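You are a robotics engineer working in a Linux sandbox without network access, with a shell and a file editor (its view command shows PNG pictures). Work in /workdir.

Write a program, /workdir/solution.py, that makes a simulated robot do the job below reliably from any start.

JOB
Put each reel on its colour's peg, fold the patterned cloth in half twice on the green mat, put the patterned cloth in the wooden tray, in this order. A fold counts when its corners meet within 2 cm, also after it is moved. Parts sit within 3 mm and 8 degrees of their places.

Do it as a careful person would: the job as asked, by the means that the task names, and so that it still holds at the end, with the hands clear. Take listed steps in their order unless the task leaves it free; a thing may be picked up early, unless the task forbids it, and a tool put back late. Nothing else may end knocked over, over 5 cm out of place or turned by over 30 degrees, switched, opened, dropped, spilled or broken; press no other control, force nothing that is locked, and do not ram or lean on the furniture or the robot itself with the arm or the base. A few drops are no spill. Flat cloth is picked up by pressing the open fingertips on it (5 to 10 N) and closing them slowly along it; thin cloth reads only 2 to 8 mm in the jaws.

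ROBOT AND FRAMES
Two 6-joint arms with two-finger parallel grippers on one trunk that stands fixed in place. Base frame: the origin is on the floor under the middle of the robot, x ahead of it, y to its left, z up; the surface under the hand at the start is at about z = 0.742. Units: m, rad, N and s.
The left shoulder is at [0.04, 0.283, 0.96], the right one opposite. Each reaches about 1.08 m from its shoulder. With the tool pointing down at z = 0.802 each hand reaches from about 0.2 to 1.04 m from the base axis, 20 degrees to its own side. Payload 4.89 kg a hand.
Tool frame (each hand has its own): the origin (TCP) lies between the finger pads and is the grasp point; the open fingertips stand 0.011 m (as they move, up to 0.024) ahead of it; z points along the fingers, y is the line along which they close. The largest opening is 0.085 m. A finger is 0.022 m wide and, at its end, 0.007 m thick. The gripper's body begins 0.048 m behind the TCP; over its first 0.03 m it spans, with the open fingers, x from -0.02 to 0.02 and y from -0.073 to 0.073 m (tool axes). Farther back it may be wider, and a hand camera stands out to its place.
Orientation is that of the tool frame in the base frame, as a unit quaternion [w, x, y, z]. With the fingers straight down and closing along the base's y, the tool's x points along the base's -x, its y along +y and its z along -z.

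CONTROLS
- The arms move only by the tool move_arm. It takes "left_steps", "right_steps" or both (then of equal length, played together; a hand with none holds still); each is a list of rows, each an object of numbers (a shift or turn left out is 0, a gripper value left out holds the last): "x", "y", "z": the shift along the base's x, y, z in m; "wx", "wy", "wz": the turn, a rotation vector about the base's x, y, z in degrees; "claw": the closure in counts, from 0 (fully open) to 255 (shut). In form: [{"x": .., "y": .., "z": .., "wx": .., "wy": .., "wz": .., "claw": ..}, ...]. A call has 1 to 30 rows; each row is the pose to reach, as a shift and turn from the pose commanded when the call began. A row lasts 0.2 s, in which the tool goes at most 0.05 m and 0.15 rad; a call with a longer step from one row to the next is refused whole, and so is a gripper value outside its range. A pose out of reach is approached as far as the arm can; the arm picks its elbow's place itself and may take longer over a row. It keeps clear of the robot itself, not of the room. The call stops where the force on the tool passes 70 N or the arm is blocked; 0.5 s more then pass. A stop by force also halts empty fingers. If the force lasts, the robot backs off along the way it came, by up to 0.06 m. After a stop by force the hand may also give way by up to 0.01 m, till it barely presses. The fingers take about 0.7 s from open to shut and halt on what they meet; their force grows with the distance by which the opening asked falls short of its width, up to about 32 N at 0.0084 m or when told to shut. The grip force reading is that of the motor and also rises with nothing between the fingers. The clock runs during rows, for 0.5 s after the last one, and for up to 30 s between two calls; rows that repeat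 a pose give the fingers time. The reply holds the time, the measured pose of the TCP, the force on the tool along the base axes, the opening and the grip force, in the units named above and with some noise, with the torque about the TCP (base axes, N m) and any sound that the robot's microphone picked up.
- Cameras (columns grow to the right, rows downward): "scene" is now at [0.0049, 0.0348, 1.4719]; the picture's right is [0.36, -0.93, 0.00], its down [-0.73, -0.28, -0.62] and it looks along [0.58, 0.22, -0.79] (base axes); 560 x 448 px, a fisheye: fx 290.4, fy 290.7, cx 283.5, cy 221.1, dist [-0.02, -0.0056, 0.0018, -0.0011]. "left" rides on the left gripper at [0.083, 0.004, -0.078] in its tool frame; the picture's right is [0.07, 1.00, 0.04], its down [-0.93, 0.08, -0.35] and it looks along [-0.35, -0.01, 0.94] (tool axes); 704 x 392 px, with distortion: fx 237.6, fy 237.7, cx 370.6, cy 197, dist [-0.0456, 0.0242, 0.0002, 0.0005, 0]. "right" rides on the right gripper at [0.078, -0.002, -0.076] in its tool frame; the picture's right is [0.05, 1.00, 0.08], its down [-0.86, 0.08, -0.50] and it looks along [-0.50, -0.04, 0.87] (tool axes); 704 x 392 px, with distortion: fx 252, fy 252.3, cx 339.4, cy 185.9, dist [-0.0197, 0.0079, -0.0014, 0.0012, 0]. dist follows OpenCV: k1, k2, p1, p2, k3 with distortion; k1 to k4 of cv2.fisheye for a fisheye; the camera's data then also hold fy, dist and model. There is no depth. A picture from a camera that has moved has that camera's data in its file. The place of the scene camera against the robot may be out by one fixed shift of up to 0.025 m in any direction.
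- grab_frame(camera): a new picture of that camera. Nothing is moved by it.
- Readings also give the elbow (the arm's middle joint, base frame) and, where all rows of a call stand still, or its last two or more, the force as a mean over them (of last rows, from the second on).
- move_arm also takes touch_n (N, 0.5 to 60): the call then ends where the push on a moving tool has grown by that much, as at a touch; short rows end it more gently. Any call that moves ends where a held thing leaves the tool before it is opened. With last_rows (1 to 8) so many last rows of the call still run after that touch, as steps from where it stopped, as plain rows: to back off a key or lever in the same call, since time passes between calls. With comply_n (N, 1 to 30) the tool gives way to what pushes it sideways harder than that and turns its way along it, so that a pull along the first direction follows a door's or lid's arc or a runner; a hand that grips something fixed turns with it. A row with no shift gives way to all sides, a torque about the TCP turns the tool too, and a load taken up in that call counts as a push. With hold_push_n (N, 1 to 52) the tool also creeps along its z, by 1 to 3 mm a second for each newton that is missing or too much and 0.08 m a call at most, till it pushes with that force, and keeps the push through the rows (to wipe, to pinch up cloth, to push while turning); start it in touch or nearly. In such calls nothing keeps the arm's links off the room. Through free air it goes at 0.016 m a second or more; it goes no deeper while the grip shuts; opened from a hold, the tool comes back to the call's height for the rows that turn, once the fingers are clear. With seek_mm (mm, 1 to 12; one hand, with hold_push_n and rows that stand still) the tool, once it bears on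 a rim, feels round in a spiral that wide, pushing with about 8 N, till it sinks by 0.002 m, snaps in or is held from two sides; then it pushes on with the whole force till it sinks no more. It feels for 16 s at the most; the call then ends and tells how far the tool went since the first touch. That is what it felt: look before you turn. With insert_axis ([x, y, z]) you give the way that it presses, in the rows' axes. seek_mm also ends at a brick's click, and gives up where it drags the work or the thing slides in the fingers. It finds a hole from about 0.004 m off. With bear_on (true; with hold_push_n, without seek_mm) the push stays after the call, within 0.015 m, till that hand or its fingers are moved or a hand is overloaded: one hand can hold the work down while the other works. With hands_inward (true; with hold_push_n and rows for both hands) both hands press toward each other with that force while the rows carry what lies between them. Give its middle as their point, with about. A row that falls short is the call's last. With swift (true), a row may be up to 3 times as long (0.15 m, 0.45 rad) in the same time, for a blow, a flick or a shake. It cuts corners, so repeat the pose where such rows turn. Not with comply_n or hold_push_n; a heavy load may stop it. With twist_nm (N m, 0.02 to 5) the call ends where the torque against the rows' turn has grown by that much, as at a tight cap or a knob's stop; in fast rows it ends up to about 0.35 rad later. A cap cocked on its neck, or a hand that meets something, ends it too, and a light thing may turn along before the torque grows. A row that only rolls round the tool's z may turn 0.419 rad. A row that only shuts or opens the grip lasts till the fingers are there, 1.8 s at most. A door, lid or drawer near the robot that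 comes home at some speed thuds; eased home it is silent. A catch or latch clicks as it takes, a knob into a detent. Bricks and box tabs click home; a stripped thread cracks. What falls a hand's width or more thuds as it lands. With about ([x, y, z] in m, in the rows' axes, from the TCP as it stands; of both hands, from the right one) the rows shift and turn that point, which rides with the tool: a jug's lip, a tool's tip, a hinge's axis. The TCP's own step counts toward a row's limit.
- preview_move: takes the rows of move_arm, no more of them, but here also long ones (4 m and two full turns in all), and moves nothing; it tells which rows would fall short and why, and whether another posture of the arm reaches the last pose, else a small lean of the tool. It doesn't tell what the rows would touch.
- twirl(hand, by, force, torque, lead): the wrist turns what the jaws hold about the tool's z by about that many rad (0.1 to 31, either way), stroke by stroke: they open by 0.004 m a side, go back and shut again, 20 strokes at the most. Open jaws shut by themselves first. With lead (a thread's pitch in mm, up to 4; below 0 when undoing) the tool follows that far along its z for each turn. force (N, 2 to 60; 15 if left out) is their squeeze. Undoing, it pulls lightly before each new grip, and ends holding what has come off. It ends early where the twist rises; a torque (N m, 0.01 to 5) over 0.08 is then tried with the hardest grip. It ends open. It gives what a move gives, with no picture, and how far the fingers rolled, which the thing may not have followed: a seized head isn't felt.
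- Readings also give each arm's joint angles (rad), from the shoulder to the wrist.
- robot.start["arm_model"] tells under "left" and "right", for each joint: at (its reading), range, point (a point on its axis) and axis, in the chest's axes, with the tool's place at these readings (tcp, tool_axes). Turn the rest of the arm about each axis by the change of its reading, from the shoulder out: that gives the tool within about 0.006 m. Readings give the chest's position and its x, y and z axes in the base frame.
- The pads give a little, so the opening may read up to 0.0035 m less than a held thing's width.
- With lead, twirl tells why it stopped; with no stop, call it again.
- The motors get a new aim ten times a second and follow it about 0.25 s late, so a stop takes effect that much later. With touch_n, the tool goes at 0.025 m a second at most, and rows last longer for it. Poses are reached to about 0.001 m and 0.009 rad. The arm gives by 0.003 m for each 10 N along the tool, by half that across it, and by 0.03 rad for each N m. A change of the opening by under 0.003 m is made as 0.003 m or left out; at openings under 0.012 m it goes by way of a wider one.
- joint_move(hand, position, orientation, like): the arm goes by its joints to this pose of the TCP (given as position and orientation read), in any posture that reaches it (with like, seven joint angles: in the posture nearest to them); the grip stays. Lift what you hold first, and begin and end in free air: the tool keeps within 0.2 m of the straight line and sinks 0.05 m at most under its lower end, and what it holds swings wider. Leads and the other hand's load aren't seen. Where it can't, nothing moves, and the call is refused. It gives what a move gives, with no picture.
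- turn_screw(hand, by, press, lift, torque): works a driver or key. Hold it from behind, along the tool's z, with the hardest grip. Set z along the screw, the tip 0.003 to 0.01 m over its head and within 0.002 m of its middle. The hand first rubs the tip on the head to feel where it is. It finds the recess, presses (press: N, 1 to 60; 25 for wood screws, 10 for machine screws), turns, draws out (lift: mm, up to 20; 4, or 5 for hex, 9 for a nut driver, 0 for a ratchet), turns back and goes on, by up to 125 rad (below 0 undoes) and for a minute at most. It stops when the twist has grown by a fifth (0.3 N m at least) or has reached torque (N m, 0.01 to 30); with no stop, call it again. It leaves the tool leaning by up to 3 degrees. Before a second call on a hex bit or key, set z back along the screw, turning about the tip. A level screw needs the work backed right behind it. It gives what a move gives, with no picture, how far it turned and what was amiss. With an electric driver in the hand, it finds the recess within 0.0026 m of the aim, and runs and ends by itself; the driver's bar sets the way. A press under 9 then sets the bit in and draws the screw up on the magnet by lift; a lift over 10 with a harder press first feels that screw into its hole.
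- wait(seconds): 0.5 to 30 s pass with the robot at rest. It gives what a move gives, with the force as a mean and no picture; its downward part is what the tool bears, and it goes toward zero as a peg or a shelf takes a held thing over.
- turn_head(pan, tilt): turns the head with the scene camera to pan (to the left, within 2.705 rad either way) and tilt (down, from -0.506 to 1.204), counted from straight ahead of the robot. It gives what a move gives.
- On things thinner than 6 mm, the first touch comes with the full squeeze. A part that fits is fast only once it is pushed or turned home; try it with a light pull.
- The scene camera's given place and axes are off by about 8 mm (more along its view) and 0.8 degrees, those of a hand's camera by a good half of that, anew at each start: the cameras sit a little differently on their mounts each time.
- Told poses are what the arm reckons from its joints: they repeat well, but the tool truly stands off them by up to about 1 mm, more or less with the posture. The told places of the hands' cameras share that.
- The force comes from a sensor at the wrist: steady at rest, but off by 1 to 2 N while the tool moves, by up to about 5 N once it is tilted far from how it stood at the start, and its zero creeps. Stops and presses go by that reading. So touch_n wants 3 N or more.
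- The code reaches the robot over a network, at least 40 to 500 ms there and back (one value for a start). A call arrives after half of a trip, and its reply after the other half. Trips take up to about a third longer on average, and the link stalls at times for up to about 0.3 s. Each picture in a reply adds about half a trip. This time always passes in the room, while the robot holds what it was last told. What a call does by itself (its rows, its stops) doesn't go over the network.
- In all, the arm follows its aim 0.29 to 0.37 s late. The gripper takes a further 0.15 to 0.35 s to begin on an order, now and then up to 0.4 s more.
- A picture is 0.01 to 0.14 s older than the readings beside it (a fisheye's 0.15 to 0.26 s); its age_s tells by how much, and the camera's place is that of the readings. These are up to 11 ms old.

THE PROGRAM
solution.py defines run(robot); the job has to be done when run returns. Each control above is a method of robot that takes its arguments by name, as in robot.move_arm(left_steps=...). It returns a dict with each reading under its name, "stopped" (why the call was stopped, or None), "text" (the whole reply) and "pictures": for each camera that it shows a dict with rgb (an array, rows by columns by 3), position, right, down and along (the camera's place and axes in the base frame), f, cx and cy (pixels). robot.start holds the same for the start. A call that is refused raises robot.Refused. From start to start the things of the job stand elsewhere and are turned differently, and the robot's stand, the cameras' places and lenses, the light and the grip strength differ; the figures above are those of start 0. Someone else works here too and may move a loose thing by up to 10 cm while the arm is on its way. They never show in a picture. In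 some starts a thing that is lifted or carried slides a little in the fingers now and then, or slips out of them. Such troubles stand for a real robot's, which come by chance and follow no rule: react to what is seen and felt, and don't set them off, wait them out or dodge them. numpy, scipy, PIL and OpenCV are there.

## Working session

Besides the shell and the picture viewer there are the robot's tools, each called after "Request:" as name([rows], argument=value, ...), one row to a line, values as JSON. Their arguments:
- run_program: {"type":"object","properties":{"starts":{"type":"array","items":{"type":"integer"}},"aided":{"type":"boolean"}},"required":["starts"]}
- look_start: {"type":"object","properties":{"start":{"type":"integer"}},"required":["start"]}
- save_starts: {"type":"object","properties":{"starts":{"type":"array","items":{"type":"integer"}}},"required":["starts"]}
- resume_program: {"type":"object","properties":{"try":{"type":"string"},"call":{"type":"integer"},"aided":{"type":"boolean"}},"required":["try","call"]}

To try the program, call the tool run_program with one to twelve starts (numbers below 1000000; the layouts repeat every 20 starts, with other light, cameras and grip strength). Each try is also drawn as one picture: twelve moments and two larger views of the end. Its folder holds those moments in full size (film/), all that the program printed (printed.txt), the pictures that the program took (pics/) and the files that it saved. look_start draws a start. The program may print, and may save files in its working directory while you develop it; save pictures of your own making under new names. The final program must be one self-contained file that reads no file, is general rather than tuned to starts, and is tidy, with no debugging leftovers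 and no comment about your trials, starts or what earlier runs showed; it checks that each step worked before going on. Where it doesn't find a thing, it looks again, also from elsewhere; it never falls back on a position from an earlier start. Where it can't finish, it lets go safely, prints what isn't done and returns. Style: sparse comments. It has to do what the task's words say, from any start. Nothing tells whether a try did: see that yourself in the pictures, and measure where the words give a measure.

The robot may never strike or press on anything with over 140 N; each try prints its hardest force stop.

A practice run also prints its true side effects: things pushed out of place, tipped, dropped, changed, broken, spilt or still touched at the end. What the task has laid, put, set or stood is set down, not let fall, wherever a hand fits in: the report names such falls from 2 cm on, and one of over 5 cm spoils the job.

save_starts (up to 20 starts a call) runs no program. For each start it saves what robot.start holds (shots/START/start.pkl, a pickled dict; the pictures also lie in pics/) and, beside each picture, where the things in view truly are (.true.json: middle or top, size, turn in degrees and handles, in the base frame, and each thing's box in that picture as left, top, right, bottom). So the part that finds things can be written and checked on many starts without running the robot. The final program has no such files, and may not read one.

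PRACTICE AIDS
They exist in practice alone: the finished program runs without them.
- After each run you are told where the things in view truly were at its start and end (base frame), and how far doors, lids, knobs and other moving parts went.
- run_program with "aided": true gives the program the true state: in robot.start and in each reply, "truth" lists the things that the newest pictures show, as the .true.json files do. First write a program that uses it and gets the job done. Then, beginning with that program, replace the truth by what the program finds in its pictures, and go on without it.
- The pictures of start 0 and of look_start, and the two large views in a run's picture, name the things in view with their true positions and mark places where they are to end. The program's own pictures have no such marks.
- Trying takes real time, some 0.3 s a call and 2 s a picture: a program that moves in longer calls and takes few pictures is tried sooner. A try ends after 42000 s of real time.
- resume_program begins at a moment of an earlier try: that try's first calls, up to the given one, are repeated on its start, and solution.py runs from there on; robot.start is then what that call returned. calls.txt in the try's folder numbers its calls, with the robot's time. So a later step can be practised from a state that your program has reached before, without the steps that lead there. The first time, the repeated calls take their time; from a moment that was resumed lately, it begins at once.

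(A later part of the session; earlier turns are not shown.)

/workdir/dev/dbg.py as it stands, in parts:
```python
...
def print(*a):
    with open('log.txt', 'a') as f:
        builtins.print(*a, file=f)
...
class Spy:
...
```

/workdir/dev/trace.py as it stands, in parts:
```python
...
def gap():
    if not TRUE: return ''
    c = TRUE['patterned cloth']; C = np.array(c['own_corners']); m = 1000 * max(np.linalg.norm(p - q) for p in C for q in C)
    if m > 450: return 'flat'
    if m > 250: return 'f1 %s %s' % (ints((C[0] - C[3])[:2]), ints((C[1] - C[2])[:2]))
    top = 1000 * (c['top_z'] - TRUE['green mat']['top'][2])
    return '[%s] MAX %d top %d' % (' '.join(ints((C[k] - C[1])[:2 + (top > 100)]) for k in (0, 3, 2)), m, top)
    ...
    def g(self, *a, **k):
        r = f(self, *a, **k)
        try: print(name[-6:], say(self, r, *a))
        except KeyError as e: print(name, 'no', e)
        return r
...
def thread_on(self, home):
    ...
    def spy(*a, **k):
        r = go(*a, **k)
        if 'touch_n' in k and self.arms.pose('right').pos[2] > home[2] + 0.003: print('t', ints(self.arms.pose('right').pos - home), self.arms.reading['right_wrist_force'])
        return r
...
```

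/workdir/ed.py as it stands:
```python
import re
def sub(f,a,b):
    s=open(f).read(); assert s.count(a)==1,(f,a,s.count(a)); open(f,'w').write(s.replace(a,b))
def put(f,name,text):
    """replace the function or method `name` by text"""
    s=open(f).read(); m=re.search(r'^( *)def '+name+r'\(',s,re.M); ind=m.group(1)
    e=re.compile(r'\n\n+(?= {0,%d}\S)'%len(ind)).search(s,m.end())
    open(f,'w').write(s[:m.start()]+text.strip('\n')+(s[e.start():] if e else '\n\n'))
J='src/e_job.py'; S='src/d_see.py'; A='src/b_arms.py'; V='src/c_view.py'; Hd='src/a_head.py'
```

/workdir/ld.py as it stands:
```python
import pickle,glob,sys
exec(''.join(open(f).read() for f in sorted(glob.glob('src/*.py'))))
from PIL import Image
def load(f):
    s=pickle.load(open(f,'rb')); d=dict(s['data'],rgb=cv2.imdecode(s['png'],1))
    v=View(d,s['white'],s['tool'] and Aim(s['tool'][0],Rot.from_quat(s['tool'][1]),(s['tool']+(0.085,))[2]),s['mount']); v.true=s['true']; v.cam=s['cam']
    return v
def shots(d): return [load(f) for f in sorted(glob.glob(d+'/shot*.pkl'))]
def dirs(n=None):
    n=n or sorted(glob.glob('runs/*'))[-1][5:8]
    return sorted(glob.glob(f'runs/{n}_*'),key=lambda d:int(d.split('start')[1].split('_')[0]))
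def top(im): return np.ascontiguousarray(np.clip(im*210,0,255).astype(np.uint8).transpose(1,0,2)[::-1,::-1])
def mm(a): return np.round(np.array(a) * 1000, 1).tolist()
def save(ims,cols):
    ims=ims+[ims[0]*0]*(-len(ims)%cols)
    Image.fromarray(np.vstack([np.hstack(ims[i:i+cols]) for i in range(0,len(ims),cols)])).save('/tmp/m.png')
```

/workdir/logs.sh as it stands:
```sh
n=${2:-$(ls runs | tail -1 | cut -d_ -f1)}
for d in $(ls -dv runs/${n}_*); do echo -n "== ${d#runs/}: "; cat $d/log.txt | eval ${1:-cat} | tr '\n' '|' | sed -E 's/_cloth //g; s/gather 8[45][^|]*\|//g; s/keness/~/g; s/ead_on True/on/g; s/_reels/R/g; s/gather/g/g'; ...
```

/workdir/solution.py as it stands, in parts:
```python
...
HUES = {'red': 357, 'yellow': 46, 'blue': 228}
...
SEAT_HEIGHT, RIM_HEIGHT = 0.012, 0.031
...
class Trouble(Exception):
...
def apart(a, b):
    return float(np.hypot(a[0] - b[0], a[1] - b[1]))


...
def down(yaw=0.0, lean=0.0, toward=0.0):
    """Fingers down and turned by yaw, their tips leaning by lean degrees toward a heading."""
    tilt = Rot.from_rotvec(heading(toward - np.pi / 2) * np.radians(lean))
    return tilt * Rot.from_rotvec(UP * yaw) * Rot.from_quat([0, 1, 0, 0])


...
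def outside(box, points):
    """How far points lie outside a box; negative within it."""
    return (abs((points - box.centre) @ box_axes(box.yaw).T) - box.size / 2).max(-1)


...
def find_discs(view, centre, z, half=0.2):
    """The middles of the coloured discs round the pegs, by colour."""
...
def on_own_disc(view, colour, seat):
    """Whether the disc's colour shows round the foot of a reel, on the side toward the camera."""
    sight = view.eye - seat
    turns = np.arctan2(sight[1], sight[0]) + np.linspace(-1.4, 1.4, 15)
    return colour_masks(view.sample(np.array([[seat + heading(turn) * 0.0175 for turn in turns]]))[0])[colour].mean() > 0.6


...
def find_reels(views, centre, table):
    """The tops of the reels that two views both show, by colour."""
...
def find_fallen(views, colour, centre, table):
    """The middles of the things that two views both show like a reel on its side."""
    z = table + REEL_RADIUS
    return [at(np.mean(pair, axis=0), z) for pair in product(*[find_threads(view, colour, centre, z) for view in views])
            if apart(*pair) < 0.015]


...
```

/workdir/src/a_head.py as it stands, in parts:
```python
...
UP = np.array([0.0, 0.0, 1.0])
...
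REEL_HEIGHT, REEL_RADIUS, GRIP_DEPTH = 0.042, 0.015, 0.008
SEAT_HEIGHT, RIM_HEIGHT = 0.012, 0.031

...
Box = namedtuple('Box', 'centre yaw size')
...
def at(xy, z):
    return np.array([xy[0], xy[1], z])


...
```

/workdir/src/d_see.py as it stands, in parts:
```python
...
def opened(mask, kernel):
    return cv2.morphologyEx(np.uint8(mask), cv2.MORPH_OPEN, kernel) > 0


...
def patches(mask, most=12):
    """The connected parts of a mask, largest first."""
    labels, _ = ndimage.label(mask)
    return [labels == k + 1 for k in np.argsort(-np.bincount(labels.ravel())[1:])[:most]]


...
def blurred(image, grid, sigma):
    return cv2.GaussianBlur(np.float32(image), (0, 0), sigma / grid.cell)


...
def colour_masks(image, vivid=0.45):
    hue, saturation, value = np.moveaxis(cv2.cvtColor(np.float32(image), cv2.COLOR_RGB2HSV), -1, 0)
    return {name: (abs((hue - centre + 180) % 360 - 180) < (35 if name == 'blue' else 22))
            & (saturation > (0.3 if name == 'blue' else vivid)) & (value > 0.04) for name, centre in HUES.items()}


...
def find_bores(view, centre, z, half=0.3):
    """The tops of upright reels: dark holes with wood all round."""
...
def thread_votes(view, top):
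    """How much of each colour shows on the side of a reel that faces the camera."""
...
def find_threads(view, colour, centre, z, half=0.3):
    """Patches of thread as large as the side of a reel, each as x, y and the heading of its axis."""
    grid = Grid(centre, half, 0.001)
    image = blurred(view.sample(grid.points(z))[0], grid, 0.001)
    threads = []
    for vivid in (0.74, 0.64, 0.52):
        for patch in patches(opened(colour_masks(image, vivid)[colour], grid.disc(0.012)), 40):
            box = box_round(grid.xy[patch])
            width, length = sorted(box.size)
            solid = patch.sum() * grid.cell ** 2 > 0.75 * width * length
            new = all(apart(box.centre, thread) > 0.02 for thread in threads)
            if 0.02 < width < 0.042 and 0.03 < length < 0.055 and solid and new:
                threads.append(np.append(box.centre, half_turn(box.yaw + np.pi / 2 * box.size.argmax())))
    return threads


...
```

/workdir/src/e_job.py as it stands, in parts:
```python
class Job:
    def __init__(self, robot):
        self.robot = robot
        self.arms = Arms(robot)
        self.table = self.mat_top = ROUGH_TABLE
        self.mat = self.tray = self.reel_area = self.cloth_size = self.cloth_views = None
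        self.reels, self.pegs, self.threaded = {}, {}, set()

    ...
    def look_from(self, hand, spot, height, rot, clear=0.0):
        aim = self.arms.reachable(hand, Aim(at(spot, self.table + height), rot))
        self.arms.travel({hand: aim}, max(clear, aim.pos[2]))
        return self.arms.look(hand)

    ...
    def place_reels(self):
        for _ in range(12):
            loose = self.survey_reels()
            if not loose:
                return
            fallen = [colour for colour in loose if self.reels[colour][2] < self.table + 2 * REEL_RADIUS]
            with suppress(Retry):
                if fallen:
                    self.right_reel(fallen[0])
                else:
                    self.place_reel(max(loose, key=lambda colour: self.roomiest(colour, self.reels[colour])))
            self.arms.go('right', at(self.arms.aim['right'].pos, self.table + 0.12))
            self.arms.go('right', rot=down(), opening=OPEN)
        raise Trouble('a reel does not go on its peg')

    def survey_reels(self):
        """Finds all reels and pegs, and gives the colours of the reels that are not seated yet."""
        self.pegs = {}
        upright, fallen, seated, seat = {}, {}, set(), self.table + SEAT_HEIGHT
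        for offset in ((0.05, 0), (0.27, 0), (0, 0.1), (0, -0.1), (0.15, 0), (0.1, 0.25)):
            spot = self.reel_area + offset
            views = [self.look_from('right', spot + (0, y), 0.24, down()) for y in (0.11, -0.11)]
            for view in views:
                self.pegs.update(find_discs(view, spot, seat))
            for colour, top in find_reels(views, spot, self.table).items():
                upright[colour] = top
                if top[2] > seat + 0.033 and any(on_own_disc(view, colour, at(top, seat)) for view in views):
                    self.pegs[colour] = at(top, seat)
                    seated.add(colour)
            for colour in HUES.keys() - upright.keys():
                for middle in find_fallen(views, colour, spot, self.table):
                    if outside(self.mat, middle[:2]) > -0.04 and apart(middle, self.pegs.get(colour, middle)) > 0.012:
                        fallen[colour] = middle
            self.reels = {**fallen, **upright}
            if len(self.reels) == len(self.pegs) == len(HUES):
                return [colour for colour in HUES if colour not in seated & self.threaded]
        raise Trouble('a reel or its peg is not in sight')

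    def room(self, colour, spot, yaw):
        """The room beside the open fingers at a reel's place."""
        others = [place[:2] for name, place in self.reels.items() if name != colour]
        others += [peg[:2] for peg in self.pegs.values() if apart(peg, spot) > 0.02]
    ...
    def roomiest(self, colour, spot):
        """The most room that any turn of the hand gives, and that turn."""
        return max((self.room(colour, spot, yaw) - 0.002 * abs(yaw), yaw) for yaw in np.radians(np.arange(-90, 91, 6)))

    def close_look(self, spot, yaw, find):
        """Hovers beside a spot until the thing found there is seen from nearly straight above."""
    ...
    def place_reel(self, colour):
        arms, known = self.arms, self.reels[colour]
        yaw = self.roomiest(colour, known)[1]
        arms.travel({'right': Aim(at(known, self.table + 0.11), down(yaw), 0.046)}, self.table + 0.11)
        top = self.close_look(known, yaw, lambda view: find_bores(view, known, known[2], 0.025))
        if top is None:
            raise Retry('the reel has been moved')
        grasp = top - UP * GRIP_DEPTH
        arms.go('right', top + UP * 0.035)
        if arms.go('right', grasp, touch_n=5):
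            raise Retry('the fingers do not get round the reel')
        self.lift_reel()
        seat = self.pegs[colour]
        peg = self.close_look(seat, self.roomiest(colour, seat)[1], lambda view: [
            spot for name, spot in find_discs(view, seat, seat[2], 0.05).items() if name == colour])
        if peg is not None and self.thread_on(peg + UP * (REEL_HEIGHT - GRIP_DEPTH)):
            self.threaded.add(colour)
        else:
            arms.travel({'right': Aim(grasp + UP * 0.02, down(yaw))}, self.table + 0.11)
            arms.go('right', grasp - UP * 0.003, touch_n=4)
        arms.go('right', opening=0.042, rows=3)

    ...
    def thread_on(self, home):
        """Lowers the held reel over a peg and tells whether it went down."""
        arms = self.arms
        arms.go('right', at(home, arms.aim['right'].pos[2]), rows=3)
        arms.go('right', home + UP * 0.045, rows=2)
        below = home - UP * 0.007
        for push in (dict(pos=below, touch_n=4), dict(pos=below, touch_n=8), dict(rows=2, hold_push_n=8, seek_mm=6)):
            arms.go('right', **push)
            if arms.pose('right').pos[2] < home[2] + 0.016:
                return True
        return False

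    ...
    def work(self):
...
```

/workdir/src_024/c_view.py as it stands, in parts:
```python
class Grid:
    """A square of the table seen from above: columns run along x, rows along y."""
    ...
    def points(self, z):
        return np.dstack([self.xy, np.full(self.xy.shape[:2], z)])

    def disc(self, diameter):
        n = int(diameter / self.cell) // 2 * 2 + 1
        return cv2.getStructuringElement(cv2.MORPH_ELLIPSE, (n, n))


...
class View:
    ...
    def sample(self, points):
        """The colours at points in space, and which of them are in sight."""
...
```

```bash
cd /workdir && bash logs.sh "head -28 | cut -c1-90"; cat > t7.py <<'E'
from ld import *
ims=[]
for s in '47':
    V=shots('runs/026_start'+s)[-6:]
    r=V[-1].true['yellow thread reel']; g=Grid(r['centre'],0.05,0.0005); t=at(r['centre'],r['foot_top_z'][1])
    ims+=[top(v.sample(g.points(t[2]))[0]) for v in V]
    for v in V: print(mm(v.eye-t),[mm(b-t) for b in find_bores(v,t,t[2],0.05)],thread_votes(v,t).round(2))
save(ims,6)
E
python3 t7.py
```

```text
== 026_start0: R ryb|R ryb|['loose = self.surveyR()', 'r = f(self, *a, **k)', 'r = f(self, *a, **k)', "raise Tro|
== 026_start4: R ryb|R ryb|R ryb|R 688,-207 z0 tilt 90|e_look 688,-209,-1313|t_reel 85.1/39.5|t_reel ('717,-179 z0 tilt 90', [0.155, 0.764, 0.0, 1.536, 2.299, 1.567, 1.719])|R ryb|R 717,-179 z0 tilt 90|e_look 720,-179,0|t_reel 85.1/26.4|t_reel ('717,-166 z5 tilt 0', [-0.18, 0.923, 0.0, 1.546, 1.848, 0.44, 0.899])|R ryb|R 717,-166 z5 tilt 0|e_look None|R ryb|R 717,-166 z5 tilt 0|e_look None|R ryb|R 717,-166 z5 tilt 0|e_look None|R ryb|R 717,-166 z5 tilt 0|e_look None|R ryb|R 717,-166 z5 tilt 0|e_look None|R ryb|
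== 026_start5: R ryb|R ryb|R ryb|R 801,-350 z4 tilt 90|e_look 801,-349,-1292|t_reel 85.2/29.6|t_reel ('816,-280 z4 tilt 180', [-0.298, 1.093, 0.0, 1.066, 1.351, 0.518, 0.696])|R ryb|R 816,-280 z4 tilt 180|e_look 671,-262,791|t_reel 85.2/29.6|e_look 561,-349,758|t 0,0,4 [0.4, 0.2, 0.8]|on 0,0,4|R yb|R 816,-280 z4 tilt 180|e_look 698,-206,791|t_reel 85.2/30.0|e_look 580,-289,758|t 0,-1,4 [0.5, -0.8, 2.7]|on 0,-1,4|R b|R 816,-280 z4 tilt 180|e_look 816,-279,797|t_reel 85.2/30.0|e_look 599,-230,758|t 0,0,4 [-0.2, -1.3, 1.4]|on 0,0,4|
== 026_start7: R ryb|R ryb|R ryb|R 644,-99 z-1 tilt 90|e_look 645,-99,-1571|t_reel 85.3/42.9|t_reel ('751,-152 z0 tilt 90', [0.195, 0.843, 0.0, 1.368, 2.208, 1.571, 1.759])|R ryb|R 751,-152 z0 tilt 90|e_look 756,-152,0|t_reel 85.3/28.1|t_reel ('750,-133 z4 tilt 0', [-0.124, 0.986, 0.0, 1.428, 1.883, 0.407, 1.007])|R ryb|R 750,-133 z4 tilt 0|e_look 750,-133,786|t_reel 85.3/28.4|e_look None|R ryb|R 751,-133 z4 tilt 0|e_look 751,-133,786|t_reel 85.3/28.4|e_look None|R ryb|R 751,-133 z4 tilt 0|e_look 751,-133,786|t_reel 85.3/28.4|e_look None|R ryb|
== 026_start8: R ryb|R ryb|R ryb|R 581,-359 z-3 tilt 90|e_look 580,-358,1344|t_reel 85.3/29.2|t_reel ('739,-268 z5 tilt 0', [-0.314, 0.946, 0.0, 1.396, 1.52, 0.532, 0.679])|R ryb|R 739,-268 z5 tilt 0|e_look 574,-441,787|t_reel 85.3/29.2|e_look 513,-393,755|on 0,0,2|R yb|R 739,-268 z5 tilt 0|e_look 739,-268,792|t_reel 85.3/29.6|e_look 517,-271,755|t 0,1,4 [0.8, 0.4, 1.1]|on 0,1,4|R y|R 518,-270 z13 tilt 0|e_look 611,-255,788|t_reel 85.3/29.6|e_look 515,-332,755|t 0,-1,4 [0.2, -0.8, 2.1]|on 0,-1,4|R |
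== 026_start9: R ryb|R ryb|R ryb|R 629,-307 z-4 tilt 90|e_look 628,-307,1429|t_reel 85.1/43.5|t_reel ('818,-315 z0 tilt 90', [-0.037, 0.876, 0.0, 1.285, 2.162, 1.571, 1.538])|R ryb|R 818,-315 z0 tilt 90|e_look 821,-315,0|t_reel 85.1/28.9|t_reel ('816,-303 z5 tilt 180', [-0.325, 1.114, 0.0, 1.044, 1.325, 0.534, 0.665])|R ryb|R 816,-303 z5 tilt 180|e_look 815,-302,788|t_reel 85.1/28.9|e_look 565,-405,753|on 0,0,2|R yb|R 566,-405 z13 tilt 180|e_look 635,-396,783|t_reel 85.1/28.9|e_look 570,-345,753|on -1,0,-7|R b|R 566,-405 z13 tilt 180|e_look 596,-212,784|R b|
[-285.7, 90.3, 268.8] [] [0.   1.24 0.  ]
[-286.2, -129.4, 268.9] [] [0.   1.36 0.  ]
[-28.8, 2.8, 139.1] [[-0.5, -0.7, 0.0]] [0.   0.04 0.  ]
[-286.1, 90.4, 269.0] [] [0.   1.24 0.  ]
[-286.3, -129.7, 268.9] [] [0.   1.37 0.  ]
[-28.8, 2.5, 138.9] [[-0.5, -0.8, 0.0]] [0.   0.04 0.  ]
[-89.0, -5.1, 66.4] [] [0. 0. 0.]
[-89.2, -5.0, 66.4] [] [0.   1.81 0.  ]
[-272.6, 93.6, 196.2] [] [0. 0. 0.]
[-273.1, -126.7, 196.0] [] [0.   0.27 0.  ]
[-88.9, -4.6, 66.0] [] [0. 0. 0.]
[-88.9, -4.7, 66.0] [] [0.   1.82 0.  ]
```

View /tmp/m.png

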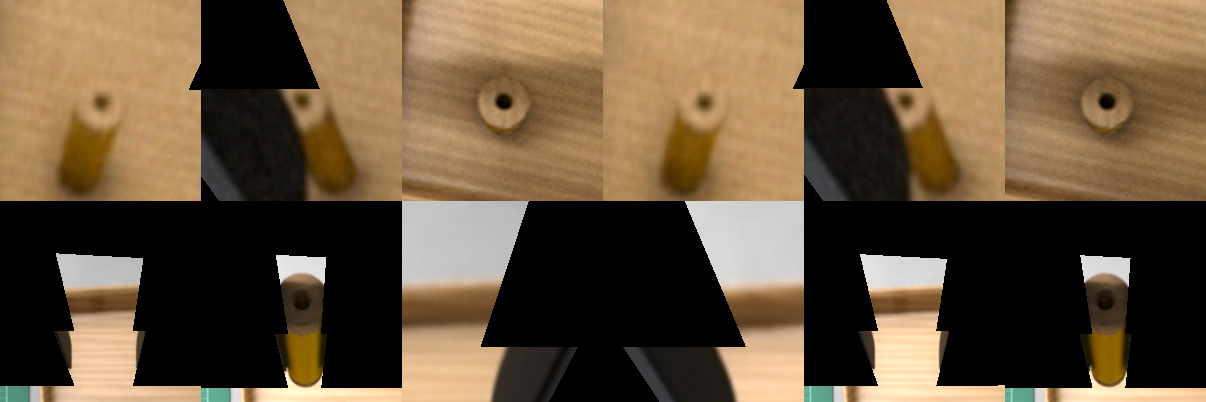

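```bash
cd /workdir && cat > /tmp/e.py <<'E'
from ed import *
put(J,'survey_reels','''
    def survey_reels(self):
        """Finds all reels and pegs, and gives the colours of the reels that are not seated yet."""
        self.reels, self.pegs = {}, {}
        seated, looks, seat = set(), [], self.table + SEAT_HEIGHT
        for offset in ((0.05, 0), (0.27, 0), (0, 0.1), (0, -0.1), (0.15, 0), (0.1, 0.25)):
            spot = self.reel_area + offset
            views = [self.look_from('right', spot + (0, y), 0.24, down()) for y in (0.11, -0.11)]
            looks.append((views, spot))
            for view in views:
                self.pegs.update(find_discs(view, spot, seat))
            for colour, top in find_reels(views, spot, self.table).items():
                self.reels[colour] = top
                if top[2] > seat + 0.033 and any(on_own_disc(view, colour, at(top, seat)) for view in views):
                    if apart(top, self.pegs.setdefault(colour, at(top, seat))) < 0.01:
                        seated.add(colour)
            if len(self.reels) == len(self.pegs) == len(HUES):
                break
        for colour, (views, spot) in product(self.pegs.keys() - self.reels.keys(), looks):
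            for middle in find_fallen(views, colour, spot, self.table):
                if outside(self.mat, middle[:2]) > -0.04 and apart(middle, self.pegs[colour]) > 0.015:
                    self.reels.setdefault(colour, middle)
        if min(len(self.reels), len(self.pegs)) < len(HUES):
            raise Trouble('a reel or its peg is not in sight')
        return [colour for colour in HUES if colour not in seated & self.threaded]
''')
E
PYTHONPATH=. python3 /tmp/e.py
sed -i "s/for push in (dict(pos=below/for push in (dict(pos=below/" src/e_job.py
sed -i 's/home\[2\] + 0.003: print/home[2] + 0.008: print/' dev/trace.py
cat > dev/f4.py <<'E'

def run(robot):
    job = Job(Spy(robot))
    try:
        job.work(); print('END', gap())
    except Exception:
        import traceback; print([l.strip()[:90] for l in traceback.format_exc().split('\n') if l.strip()[:1] not in '~^F'][-5:])
E
cat > t7.py <<'E'
from ld import *
# false discs on the cloth?
n=0
for d in dirs('026')+dirs('025')[1::2]:
    for v in shots(d)[13:60]:
        if v.cam=='right' and v.tool.opening>0.08:
            h=v.true['reel holder']; z=h['foot_top_z'][0]+0.012; n+=1
            for c,p in find_discs(v,v.tool.pos,z,0.3).items():
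                if apart(p,h['centre'])>0.08: print(d,c,mm(p))
print(n)
E
timeout 500 python3 t7.py
cat src/*.py dev/dbg.py dev/trace.py dev/f5.py > solution.py; python3 -c "import solution"
```

```text
runs/026_start0 yellow [615.4, -277.0, 754.0]
runs/026_start0 blue [693.7, 79.2, 754.0]
runs/026_start0 blue [620.3, 73.1, 754.0]
runs/026_start0 blue [532.1, 283.0, 754.0]
runs/026_start0 yellow [726.7, 48.2, 754.0]
runs/026_start0 blue [537.2, 207.5, 754.0]
runs/026_start4 red [798.7, 92.4, 748.0]
runs/026_start4 yellow [765.7, 44.8, 748.0]
runs/026_start4 yellow [699.5, 39.6, 748.0]
runs/026_start4 yellow [698.9, 39.6, 748.0]
runs/026_start5 yellow [890.8, -79.0, 758.0]
runs/026_start5 yellow [748.5, -64.6, 758.0]
runs/026_start5 yellow [748.3, -64.9, 758.0]
runs/026_start7 yellow [775.9, 137.7, 750.0]
runs/026_start7 blue [674.5, 98.7, 750.0]
runs/026_start7 yellow [784.5, 66.2, 750.0]
runs/026_start7 yellow [784.5, 66.7, 750.0]
runs/026_start8 blue [795.6, -21.3, 756.0]
runs/026_start8 blue [795.7, -21.2, 756.0]
runs/026_start8 blue [578.1, 42.9, 756.0]
runs/026_start8 blue [578.1, 43.1, 756.0]
runs/026_start9 blue [853.4, -92.2, 753.0]
runs/026_start9 yellow [956.7, -69.8, 753.0]
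runs/026_start9 blue [852.8, -98.6, 753.0]
runs/026_start9 blue [853.5, -92.2, 753.0]
runs/026_start9 blue [709.1, -89.8, 753.0]
runs/026_start9 blue [853.3, -92.3, 753.0]
runs/025_start4 red [797.9, 92.3, 748.0]
runs/025_start4 red [798.5, 92.0, 748.0]
runs/025_start4 red [711.5, 230.9, 748.0]
runs/025_start7 blue [680.0, 104.5, 750.0]
runs/025_start11 blue [540.1, -88.8, 752.0]
runs/025_start11 blue [687.4, -91.4, 752.0]
198
```

Request:
run_program(starts=[4,7,13], aided=true)

```text
start 4: the program ran to its end; ended at 612 s after 392 calls; force stops 0; side effects: none; picture: runs/027_start4/film.png
truly, at the start (base frame, m): blue thread reel middle [0.48, -0.326, 0.756], turned -170.0 degrees; yellow thread reel middle [0.597, -0.225, 0.756], turned 92.0 degrees; red thread reel middle [0.514, -0.054, 0.756], turned -139.0 degrees; patterned cloth middle [0.686, 0.193, 0.739], its own corners [[0.883, 0.033, 0.738], [0.849, 0.388, 0.738], [0.49, 0.355, 0.738], [0.524, -0.003, 0.738]], 100% lying open; green mat top [0.709, 0.191, 0.738], turned 87.0 degrees; order tray top [0.77, -0.222, 0.741], turned -100.0 degrees; reel holder middle [0.485, -0.194, 0.756], turned -87.0 degrees; wooden tray middle [0.77, -0.222, 0.752], turned -100.0 degrees
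truly, at the end (base frame, m): blue thread reel middle [0.725, -0.13, 0.772], turned -91.0 degrees; yellow thread reel middle [0.713, -0.168, 0.772], turned 149.0 degrees; red thread reel middle [0.714, -0.238, 0.772], turned -87.0 degrees; patterned cloth middle [0.686, 0.193, 0.739], its own corners [[0.883, 0.033, 0.738], [0.849, 0.388, 0.738], [0.49, 0.355, 0.738], [0.524, -0.003, 0.738]], 100% lying open; green mat top [0.709, 0.191, 0.738], turned 87.0 degrees; order tray top [0.77, -0.221, 0.741], turned -100.0 degrees; reel holder middle [0.72, -0.184, 0.761], turned -96.0 degrees; wooden tray middle [0.77, -0.221, 0.752], turned -100.0 degrees; teal t-shirt middle [0.72, 0.655, 0.762], its own corners (two of the hem, then the upper outer ends) [[0.737, 0.647, 0.737], [0.706, 0.707, 0.737], [0.686, 0.744, 0.741], [0.782, 0.579, 0.737]], the middle of its top edge [0.725, 0.77, 0.737], 24% lying open

start 7: the program ran to its end; ended at 362 s after 250 calls; force stops 0; side effects: none; picture: runs/027_start7/film.png
truly, at the start (base frame, m): blue thread reel middle [0.631, -0.308, 0.76], turned 126.0 degrees; yellow thread reel middle [0.63, -0.049, 0.76], turned 78.0 degrees; red thread reel middle [0.637, -0.209, 0.76], turned -101.0 degrees; patterned cloth middle [0.782, 0.22, 0.741], its own corners [[0.969, 0.049, 0.741], [0.956, 0.405, 0.741], [0.596, 0.393, 0.741], [0.61, 0.034, 0.741]], 100% lying open; green mat top [0.759, 0.205, 0.74], turned 90.0 degrees; order tray top [0.805, -0.187, 0.743], turned -86.0 degrees; reel holder middle [0.56, -0.179, 0.76], turned -80.0 degrees; wooden tray middle [0.805, -0.187, 0.753], turned -86.0 degrees
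truly, at the end (base frame, m): blue thread reel middle [0.55, -0.12, 0.772], turned 84.0 degrees; yellow thread reel middle [0.56, -0.179, 0.772], turned 132.0 degrees; red thread reel middle [0.571, -0.237, 0.772], turned -149.0 degrees; patterned cloth middle [0.782, 0.22, 0.741], its own corners [[0.969, 0.049, 0.741], [0.956, 0.405, 0.741], [0.596, 0.393, 0.741], [0.61, 0.034, 0.741]], 100% lying open; green mat top [0.759, 0.205, 0.74], turned 90.0 degrees; order tray top [0.805, -0.187, 0.743], turned -86.0 degrees; reel holder middle [0.56, -0.179, 0.76], turned -80.0 degrees; wooden tray middle [0.805, -0.187, 0.753], turned -86.0 degrees; teal t-shirt middle [0.749, 0.669, 0.764], its own corners (two of the hem, then the upper outer ends) [[0.766, 0.661, 0.74], [0.733, 0.719, 0.74], [0.711, 0.756, 0.744], [0.815, 0.596, 0.739]], the middle of its top edge [0.749, 0.784, 0.74], 24% lying open

start 13: the program ran to its end; ended at 277 s after 151 calls; force stops 0; side effects: none; picture: runs/027_start13/film.png
truly, at the start (base frame, m): blue thread reel middle [0.512, -0.167, 0.76], turned 139.0 degrees; yellow thread reel middle [0.515, -0.294, 0.76], turned -11.0 degrees; red thread reel middle [0.486, -0.4, 0.76], turned 39.0 degrees; patterned cloth middle [0.703, 0.082, 0.742], its own corners [[0.893, -0.086, 0.742], [0.874, 0.269, 0.742], [0.515, 0.252, 0.742], [0.533, -0.107, 0.742]], 100% lying open; green mat top [0.683, 0.089, 0.742], turned 85.0 degrees; order tray top [0.69, -0.302, 0.745], turned -97.0 degrees; reel holder middle [0.45, -0.286, 0.76], turned -101.0 degrees; wooden tray middle [0.69, -0.302, 0.754], turned -97.0 degrees
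truly, at the end (base frame, m): blue thread reel middle [0.461, -0.23, 0.772], turned -178.0 degrees; yellow thread reel middle [0.45, -0.287, 0.772], turned 172.0 degrees; red thread reel middle [0.438, -0.341, 0.772], turned 81.0 degrees; patterned cloth middle [0.703, 0.082, 0.742], its own corners [[0.893, -0.086, 0.742], [0.874, 0.269, 0.742], [0.515, 0.252, 0.742], [0.533, -0.107, 0.742]], 100% lying open; green mat top [0.683, 0.089, 0.742], turned 85.0 degrees; order tray top [0.69, -0.302, 0.745], turned -97.0 degrees; reel holder middle [0.45, -0.286, 0.76], turned -101.0 degrees; wooden tray middle [0.69, -0.302, 0.754], turned -97.0 degrees; teal t-shirt middle [0.714, 0.552, 0.765], its own corners (two of the hem, then the upper outer ends) [[0.731, 0.542, 0.741], [0.702, 0.604, 0.741], [0.684, 0.642, 0.745], [0.773, 0.473, 0.74]], the middle of its top edge [0.724, 0.666, 0.741], 24% lying open
```

```bash
cd /workdir && bash logs.sh "grep -v '^_reels [0-9]' | cut -c1-60" | head -1; cat > t7.py <<'E'
from ld import *
V=shots('runs/027_start4')
k=next(k for k,v in enumerate(V) if v.true['reel holder']['centre'][0]>0.5 or v.true['reel holder']['foot_top_z'][0]>0.75); print(k)
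save([np.asarray(v.data['rgb'],np.uint8)[::,100:600] for v in V[k-5:k+1]],3)
E
python3 t7.py
```

```text
== 027_start4: R ryb|R ryb|R ryb|e_look 484,-194,0|t_reel 85.1/47.7|t_reel ('682,-215 z3 tilt 90', [0.155, 0.726, 0.0, 1.527, 2.|R ryb|e_look 682,-216,-1571|t_reel 85.1/39.5|t_reel ('698,-183 z16 tilt 174', [0.155, 0.71, 0.0, 1.517, 2|R ryb|e_look 723,-181,-1571|R ryb|e_look 679,-203,0|t_reel 85.1/26.0|t_reel ('715,-164 z17 tilt 180', [-0.18, 0.902, 0.0, 1.543, |R ryb|e_look 513,-54,776|t_reel 85.1/26.4|e_look 719,-235,747|t 0,-1,29 [-0.4, -0.5, 0.3]|t 0,-1,29 [0.3, -0.3, -1.0]|on -6,-4,2|R ryb|e_look 480,-327,773|t_reel 85.1/26.0|e_look 726,-130,747|t -2,2,25 [0.0, 0.5, 1.3]|t -2,2,25 [0.0, 0.2, 1.4]|   STOP 556.5 stopped in row 2 (right hand): it sank and bea|on -1,-3,-3|['loose = self.surveyR()', 'r = f(self, *a, **k)', 'r =|
34
```

View /tmp/m.png

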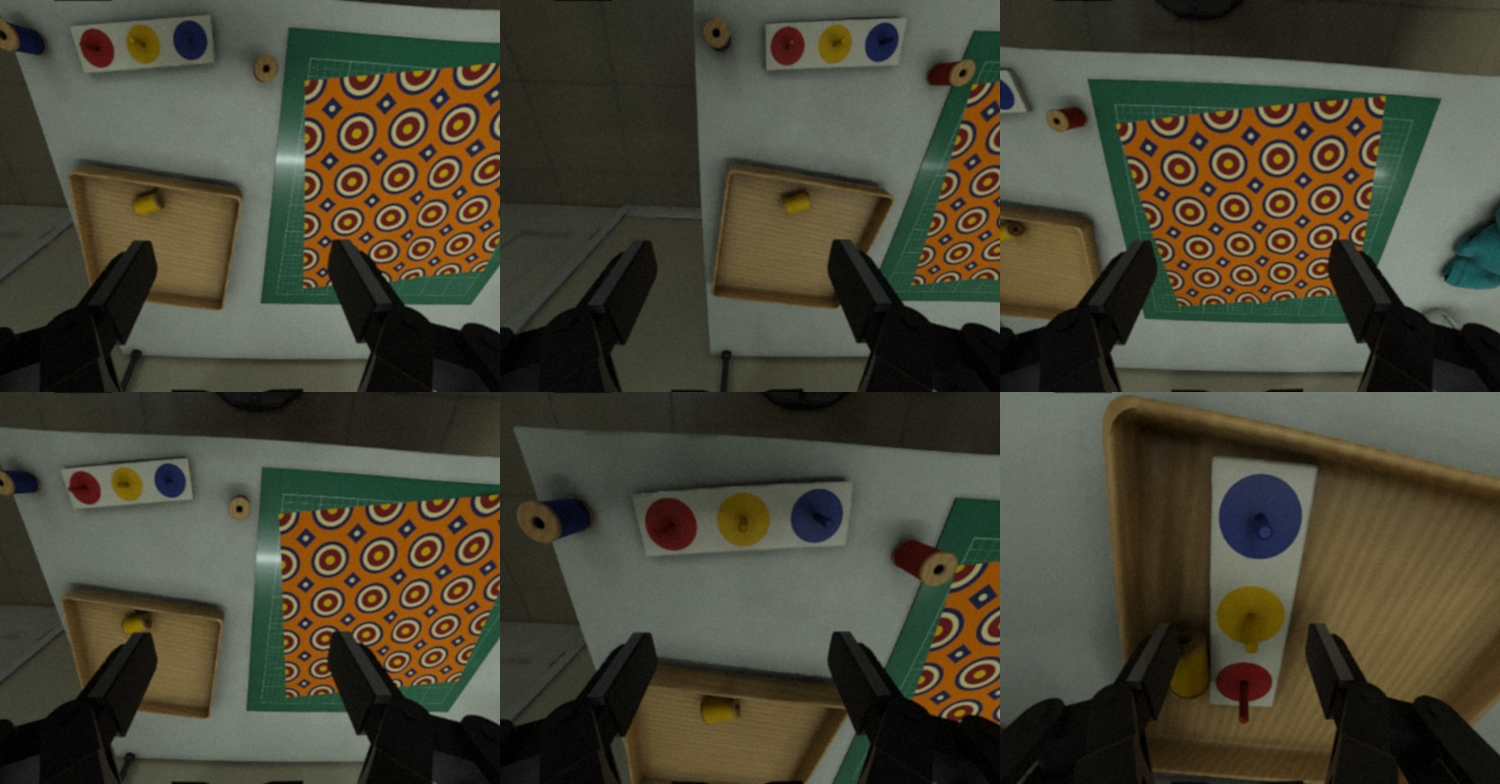

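```bash
cd /workdir && cat > /tmp/e.py <<'E'
from ed import *
put(S,'find_discs','''
def find_discs(view, colour, centre, z, half=0.2):
    """The middles of round patches like the coloured disc round a peg."""
    grid = Grid(centre, half, 0.0007)
    mask = colour_masks(blurred(view.sample(grid.points(z))[0], grid, 0.0007))[colour]
    discs = []
    for patch in patches(opened(ndimage.binary_fill_holes(mask), grid.disc(0.033))):
        rim = grid.xy[patch & ~ndimage.binary_erosion(patch)]
        fit = least_squares(lambda c: np.linalg.norm(rim - c[:2], axis=1) - c[2], [*rim.mean(0), 0.02],
                            loss='cauchy', f_scale=0.0005)
        if 0.017 < fit.x[2] < 0.027 and np.percentile(abs(fit.fun), 75) < 0.001:
            discs.append(at(fit.x, z))
    return discs


def find_pegs(discs):
    """Of the discs seen in each colour, the three that stand evenly in a row."""
    def misfit(row):
        short, other, whole = sorted(apart(*pair) for pair in combinations(row, 2))
        return other - short + abs(whole - 2 * short) + max(abs(short - PEG_SPACING) - 0.01, 0)
    row = min(product(*discs.values()), key=misfit, default=None)
    return dict(zip(discs, row)) if row and misfit(row) < 0.02 else {}
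''')
sub(Hd,"SEAT_HEIGHT, RIM_HEIGHT = 0.012, 0.031","SEAT_HEIGHT, PEG_SPACING, RIM_HEIGHT = 0.012, 0.06, 0.031")
sub(S,"0.03 < length < 0.055 and solid","max(0.03, 1.12 * width) < length < 0.055 and solid")
put(J,'survey_reels','''
    def survey_reels(self):
        """Finds all reels and pegs, and gives the colours of the reels that are not seated yet."""
        self.reels, discs, looks = {}, {colour: [] for colour in HUES}, []
        seat = self.table + SEAT_HEIGHT
        for offset in ((0.05, 0), (0.27, 0), (0, 0.1), (0, -0.1), (0.15, 0), (0.1, 0.25)):
            spot = self.reel_area + offset
            views = [self.look_from('right', spot + (0, y), 0.24, down()) for y in (0.11, -0.11)]
            looks.append((views, spot))
            self.reels.update(find_reels(views, spot, self.table))
            for view, colour in product(views, HUES):
                discs[colour] += filter(self.off_cloth, find_discs(view, colour, spot, seat))
                top = self.reels.get(colour)
                if top is not None and top[2] > seat + 0.033 and on_own_disc(view, colour, at(top, seat)):
                    discs[colour].append(at(top, seat))
            self.pegs = find_pegs(discs)
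            if self.pegs and len(self.reels) == len(HUES):
                break
        for colour, (views, spot) in product(self.pegs.keys() - self.reels.keys(), looks):
            for middle in filter(self.off_cloth, find_fallen(views, colour, spot, self.table)):
                if apart(middle, self.pegs[colour]) > 0.015:
                    self.reels.setdefault(colour, middle)
        if not self.pegs or len(self.reels) < len(HUES):
            raise Trouble('a reel or its peg is not in sight')
        return [colour for colour in HUES if apart(self.reels[colour], self.pegs[colour]) > 0.008]

    def off_cloth(self, spot):
        return outside(self.mat, spot[:2]) > -0.04
''')
sub(J,"self.reels, self.pegs, self.threaded = {}, {}, set()","self.reels, self.pegs = {}, {}")
sub(J,'''        peg = self.close_look(seat, self.roomiest(colour, seat)[1], lambda view: [
            spot for name, spot in find_discs(view, seat, seat[2], 0.05).items() if name == colour])
        if peg is not None and self.thread_on(peg + UP * (REEL_HEIGHT - GRIP_DEPTH)):
            self.threaded.add(colour)
        else:
''','''        peg = self.close_look(seat, self.roomiest(colour, seat)[1],
                              lambda view: find_discs(view, colour, seat, seat[2], 0.05))
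        if peg is None or not self.thread_on(peg + UP * (REEL_HEIGHT - GRIP_DEPTH)):
''')
E
PYTHONPATH=. python3 /tmp/e.py
cat > t7.py <<'E'
from ld import *
class R: start={}
bad=0;n=0
for d in dirs('024')+dirs('026')+dirs('027')[1:]:
    V=shots(d); z=V[14].true['reel holder']['foot_top_z'][0]
    K=[k for k in range(11,len(V)-1) if V[k].cam==V[k+1].cam=='right' and abs(V[k].tool.pos[1]-V[k+1].tool.pos[1]-0.22)<0.01 and abs(V[k].tool.pos[0]-V[k+1].tool.pos[0])<0.02]
    out=[]
    for k in [k for k in K if apart(V[k].tool.pos,V[K[0]].tool.pos)<0.005][:7]:
        j=Job.__new__(Job); j.table=z; m=V[k].true['green mat']; j.mat=Box(np.array(m['top'][:2]),np.radians(m['yaw']-90),np.array(m['size'][:2]))
        j.reel_area=(V[k].tool.pos+V[k+1].tool.pos)[:2]/2-(0.05,0); used=[]
        def lf(*a):
            if len(used)%2==0 and (k+len(used) not in K): raise Trouble('more')
            used.append(1); return V[k+len(used)-1]
        j.look_from=lf
        try:
            loose=j.survey_reels(); T=V[k+len(used)-1].true
            want=[c for c in HUES if T[c+' thread reel']['foot_top_z'][0]<z+0.009]
            e=max(apart(j.reels[c],T[c+' thread reel']['centre']) for c in HUES); e2=apart(np.mean(list(j.pegs.values()),0),T['reel holder']['centre'])
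            out.append('%s%d:%d/%d'%('' if loose==want else 'WRONG',len(used)//2,e*1000,e2*1000))
        except Trouble as t: out.append('%s after %d %s %s'%(t,len(used)//2,list(j.reels),list(j.pegs)))
    print(d[5:],out)
E
timeout 570 python3 t7.py
```

```text
024_start41 ['1:0/1', '1:1/1', '1:1/1', '1:1/1', '1:1/1']
024_start42 ['1:0/0', '1:1/0', '1:0/0', '1:0/0']
024_start46 ['1:1/0', '1:1/1', '1:1/1', '1:1/1', '1:0/1']
024_start48 ['1:1/1', '1:1/0', '1:1/1', '1:1/1']
024_start49 ['1:0/0', '1:0/0', '1:0/0', '1:0/0']
024_start50 ['1:0/0', '1:0/0', '1:0/0', '1:0/0']
024_start52 ['1:1/1', '1:1/0', '1:0/0', '1:0/0', '1:0/0']
024_start54 ['1:0/0', '1:0/0', '1:0/0', '1:0/0']
024_start55 ["more after 2 ['red', 'blue', 'yellow'] []", "more after 2 ['blue', 'yellow'] []", "more after 2 ['blue', 'yellow'] []", "more after 2 ['blue', 'yellow'] []"]
024_start56 ['1:1/0', '1:0/0', '1:1/0', '1:0/0', "more after 4 ['blue', 'yellow'] ['red', 'yellow', 'blue']"]
024_start57 ['1:0/0', '1:0/0', '1:0/0', '1:0/0']
024_start59 ['1:1/0', '1:1/0', '1:1/0', '1:1/1', '1:1/1']
026_start0 ['1:0/0', '1:0/0', "a reel or its peg is not in sight after 6 ['blue', 'yellow'] ['red', 'yellow', 'blue']"]
026_start4 ['2:1/0', '2:1/0', "more after 1 ['red', 'blue'] ['red', 'yellow', 'blue']", "more after 1 ['red', 'blue'] ['red', 'yellow', 'blue']", "more after 1 ['red', 'blue'] ['red', 'yellow', 'blue']", "more after 1 ['red', 'blue'] ['red', 'yellow', 'blue']", "more after 1 ['red', 'blue'] ['red', 'yellow', 'blue']"]
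026_start5 ['1:0/0', '1:0/0', "more after 1 ['red', 'yellow'] ['red', 'yellow', 'blue']", '1:0/0', "more after 1 ['yellow'] []", "more after 1 ['yellow', 'blue'] []", "more after 1 ['blue', 'yellow'] []"]
026_start7 ['1:0/0', '1:0/0', "more after 1 ['red', 'blue'] ['red', 'yellow', 'blue']", "more after 1 ['red', 'blue'] ['red', 'yellow', 'blue']", '1:0/0', '1:0/1', '1:0/0']
026_start8 ['1:1/1', '1:1/1', "more after 1 ['yellow', 'red'] ['red', 'yellow', 'blue']", '2:1/1', '2:0/1', '1:1/1', '1:1/1']
026_start9 ['1:1/1', '1:1/1', "more after 1 ['blue', 'yellow'] ['red', 'yellow', 'blue']", "more after 2 ['blue', 'yellow'] ['red', 'yellow', 'blue']", '2:1/1', '1:1/1', '1:1/1']
027_start7 ['1:1/0', '1:0/0', "more after 5 ['red', 'blue'] ['red', 'yellow', 'blue']", "more after 5 ['blue', 'red'] ['red', 'yellow', 'blue']", '1:1/0', '1:0/0', '1:0/0']
027_start13 ['1:1/1', '1:1/1', '2:1/0', '2:1/1', '1:1/0', '1:1/1']
```

```bash
cd /workdir && cat > t7.py <<'E'
from ld import *
ims=[]
for d,n in (('024_start55',2),('026_start5',-3)):
    V=shots('runs/'+d)
    K=[k for k in range(11,len(V)-1) if V[k].cam==V[k+1].cam=='right' and abs(V[k].tool.pos[1]-V[k+1].tool.pos[1]-0.22)<0.01 and abs(V[k].tool.pos[0]-V[k+1].tool.pos[0])<0.02]
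    k=[k for k in K if apart(V[k].tool.pos,V[K[0]].tool.pos)<0.005][n]
    ims+=[np.asarray(v.data['rgb'],np.uint8) for v in V[k:k+2]]
    print([mm(V[k].tool.pos[:2]-V[K[0]].tool.pos[:2]) for k in K][-8:])
save(ims,2)
for d in dirs('024'):
    v=shots(d)[14]; print(d[5:],mm(v.tool.pos[:2]-v.true['reel holder']['centre'][:2]+(0,0.11)),np.round(v.tool.rot.inv().apply(v.axes[2]),2))
E
python3 t7.py
```

```text
[[0.0, 0.0], [-49.9, 99.8], [0.0, 0.6], [-50.1, 99.7], [0.9, 0.1], [-49.5, 99.7], [0.1, -0.1], [-50.1, 100.2]]
[[-0.2, 0.6], [-0.4, 0.4], [0.0, 0.5], [-49.9, 100.1], [-0.3, 1.1], [-49.9, 101.2], [-0.4, 0.8], [-50.5, 100.9]]
024_start41 [75.8, 41.3] [-0.41 -0.05  0.91]
024_start42 [61.6, 32.3] [-0.44 -0.04  0.9 ]
024_start46 [45.5, 0.8] [-0.4   0.02  0.92]
024_start48 [47.7, 23.6] [-0.37 -0.04  0.93]
024_start49 [56.8, 1.9] [-0.36  0.02  0.93]
024_start50 [62.8, -11.0] [-0.35 -0.07  0.93]
024_start52 [54.0, -4.0] [-0.36  0.05  0.93]
024_start54 [68.5, -11.9] [-0.38  0.04  0.92]
024_start55 [87.9, -21.3] [-0.49  0.03  0.87]
024_start56 [37.8, -7.9] [-0.43  0.05  0.9 ]
024_start57 [80.6, 22.6] [-0.46 -0.05  0.89]
024_start59 [101.1, 5.9] [-0.39  0.06  0.92]
```

View /tmp/m.png

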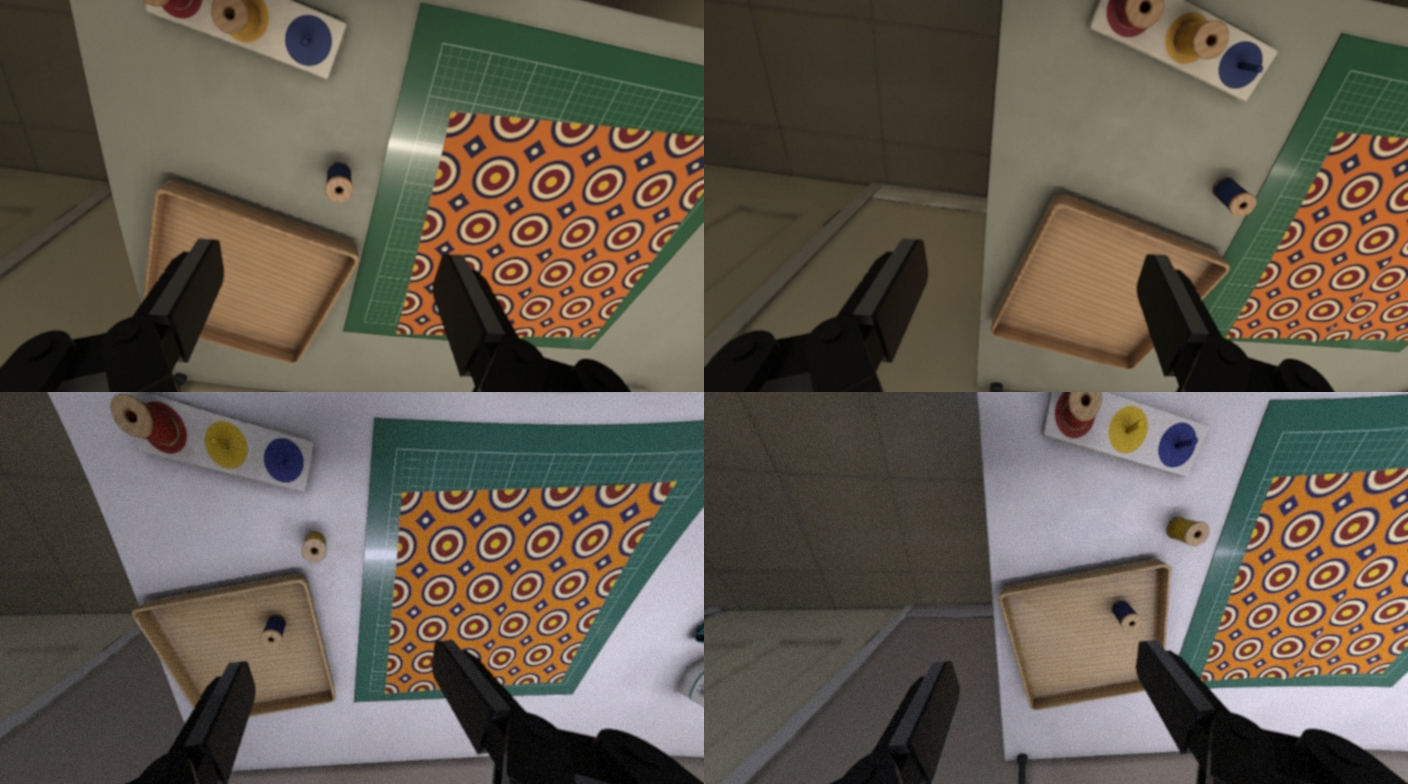

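```bash
cd /workdir && cat > /tmp/e.py <<'E'
from ed import *
sub(J,"((0.05, 0), (0.27, 0), (0, 0.1), (0, -0.1), (0.15, 0), (0.1, 0.25))","((0.02, 0), (0.15, 0), (-0.06, 0), (0.28, 0), (0.04, -0.1), (0.07, 0.2))")
sub(J,"""        return [colour for colour in HUES if apart(self.reels""","""        self.reel_area = np.mean(list(self.pegs.values()), axis=0)[:2]
        return [colour for colour in HUES if apart(self.reels""")
E
PYTHONPATH=. python3 /tmp/e.py; cat src/*.py > solution.py; python3 -c "import solution"; grep -n "self.var" solution.py; python3 -m pyflakes solution.py 2>&1 | head
```

```text
python3.13: No module named pyflakes
```

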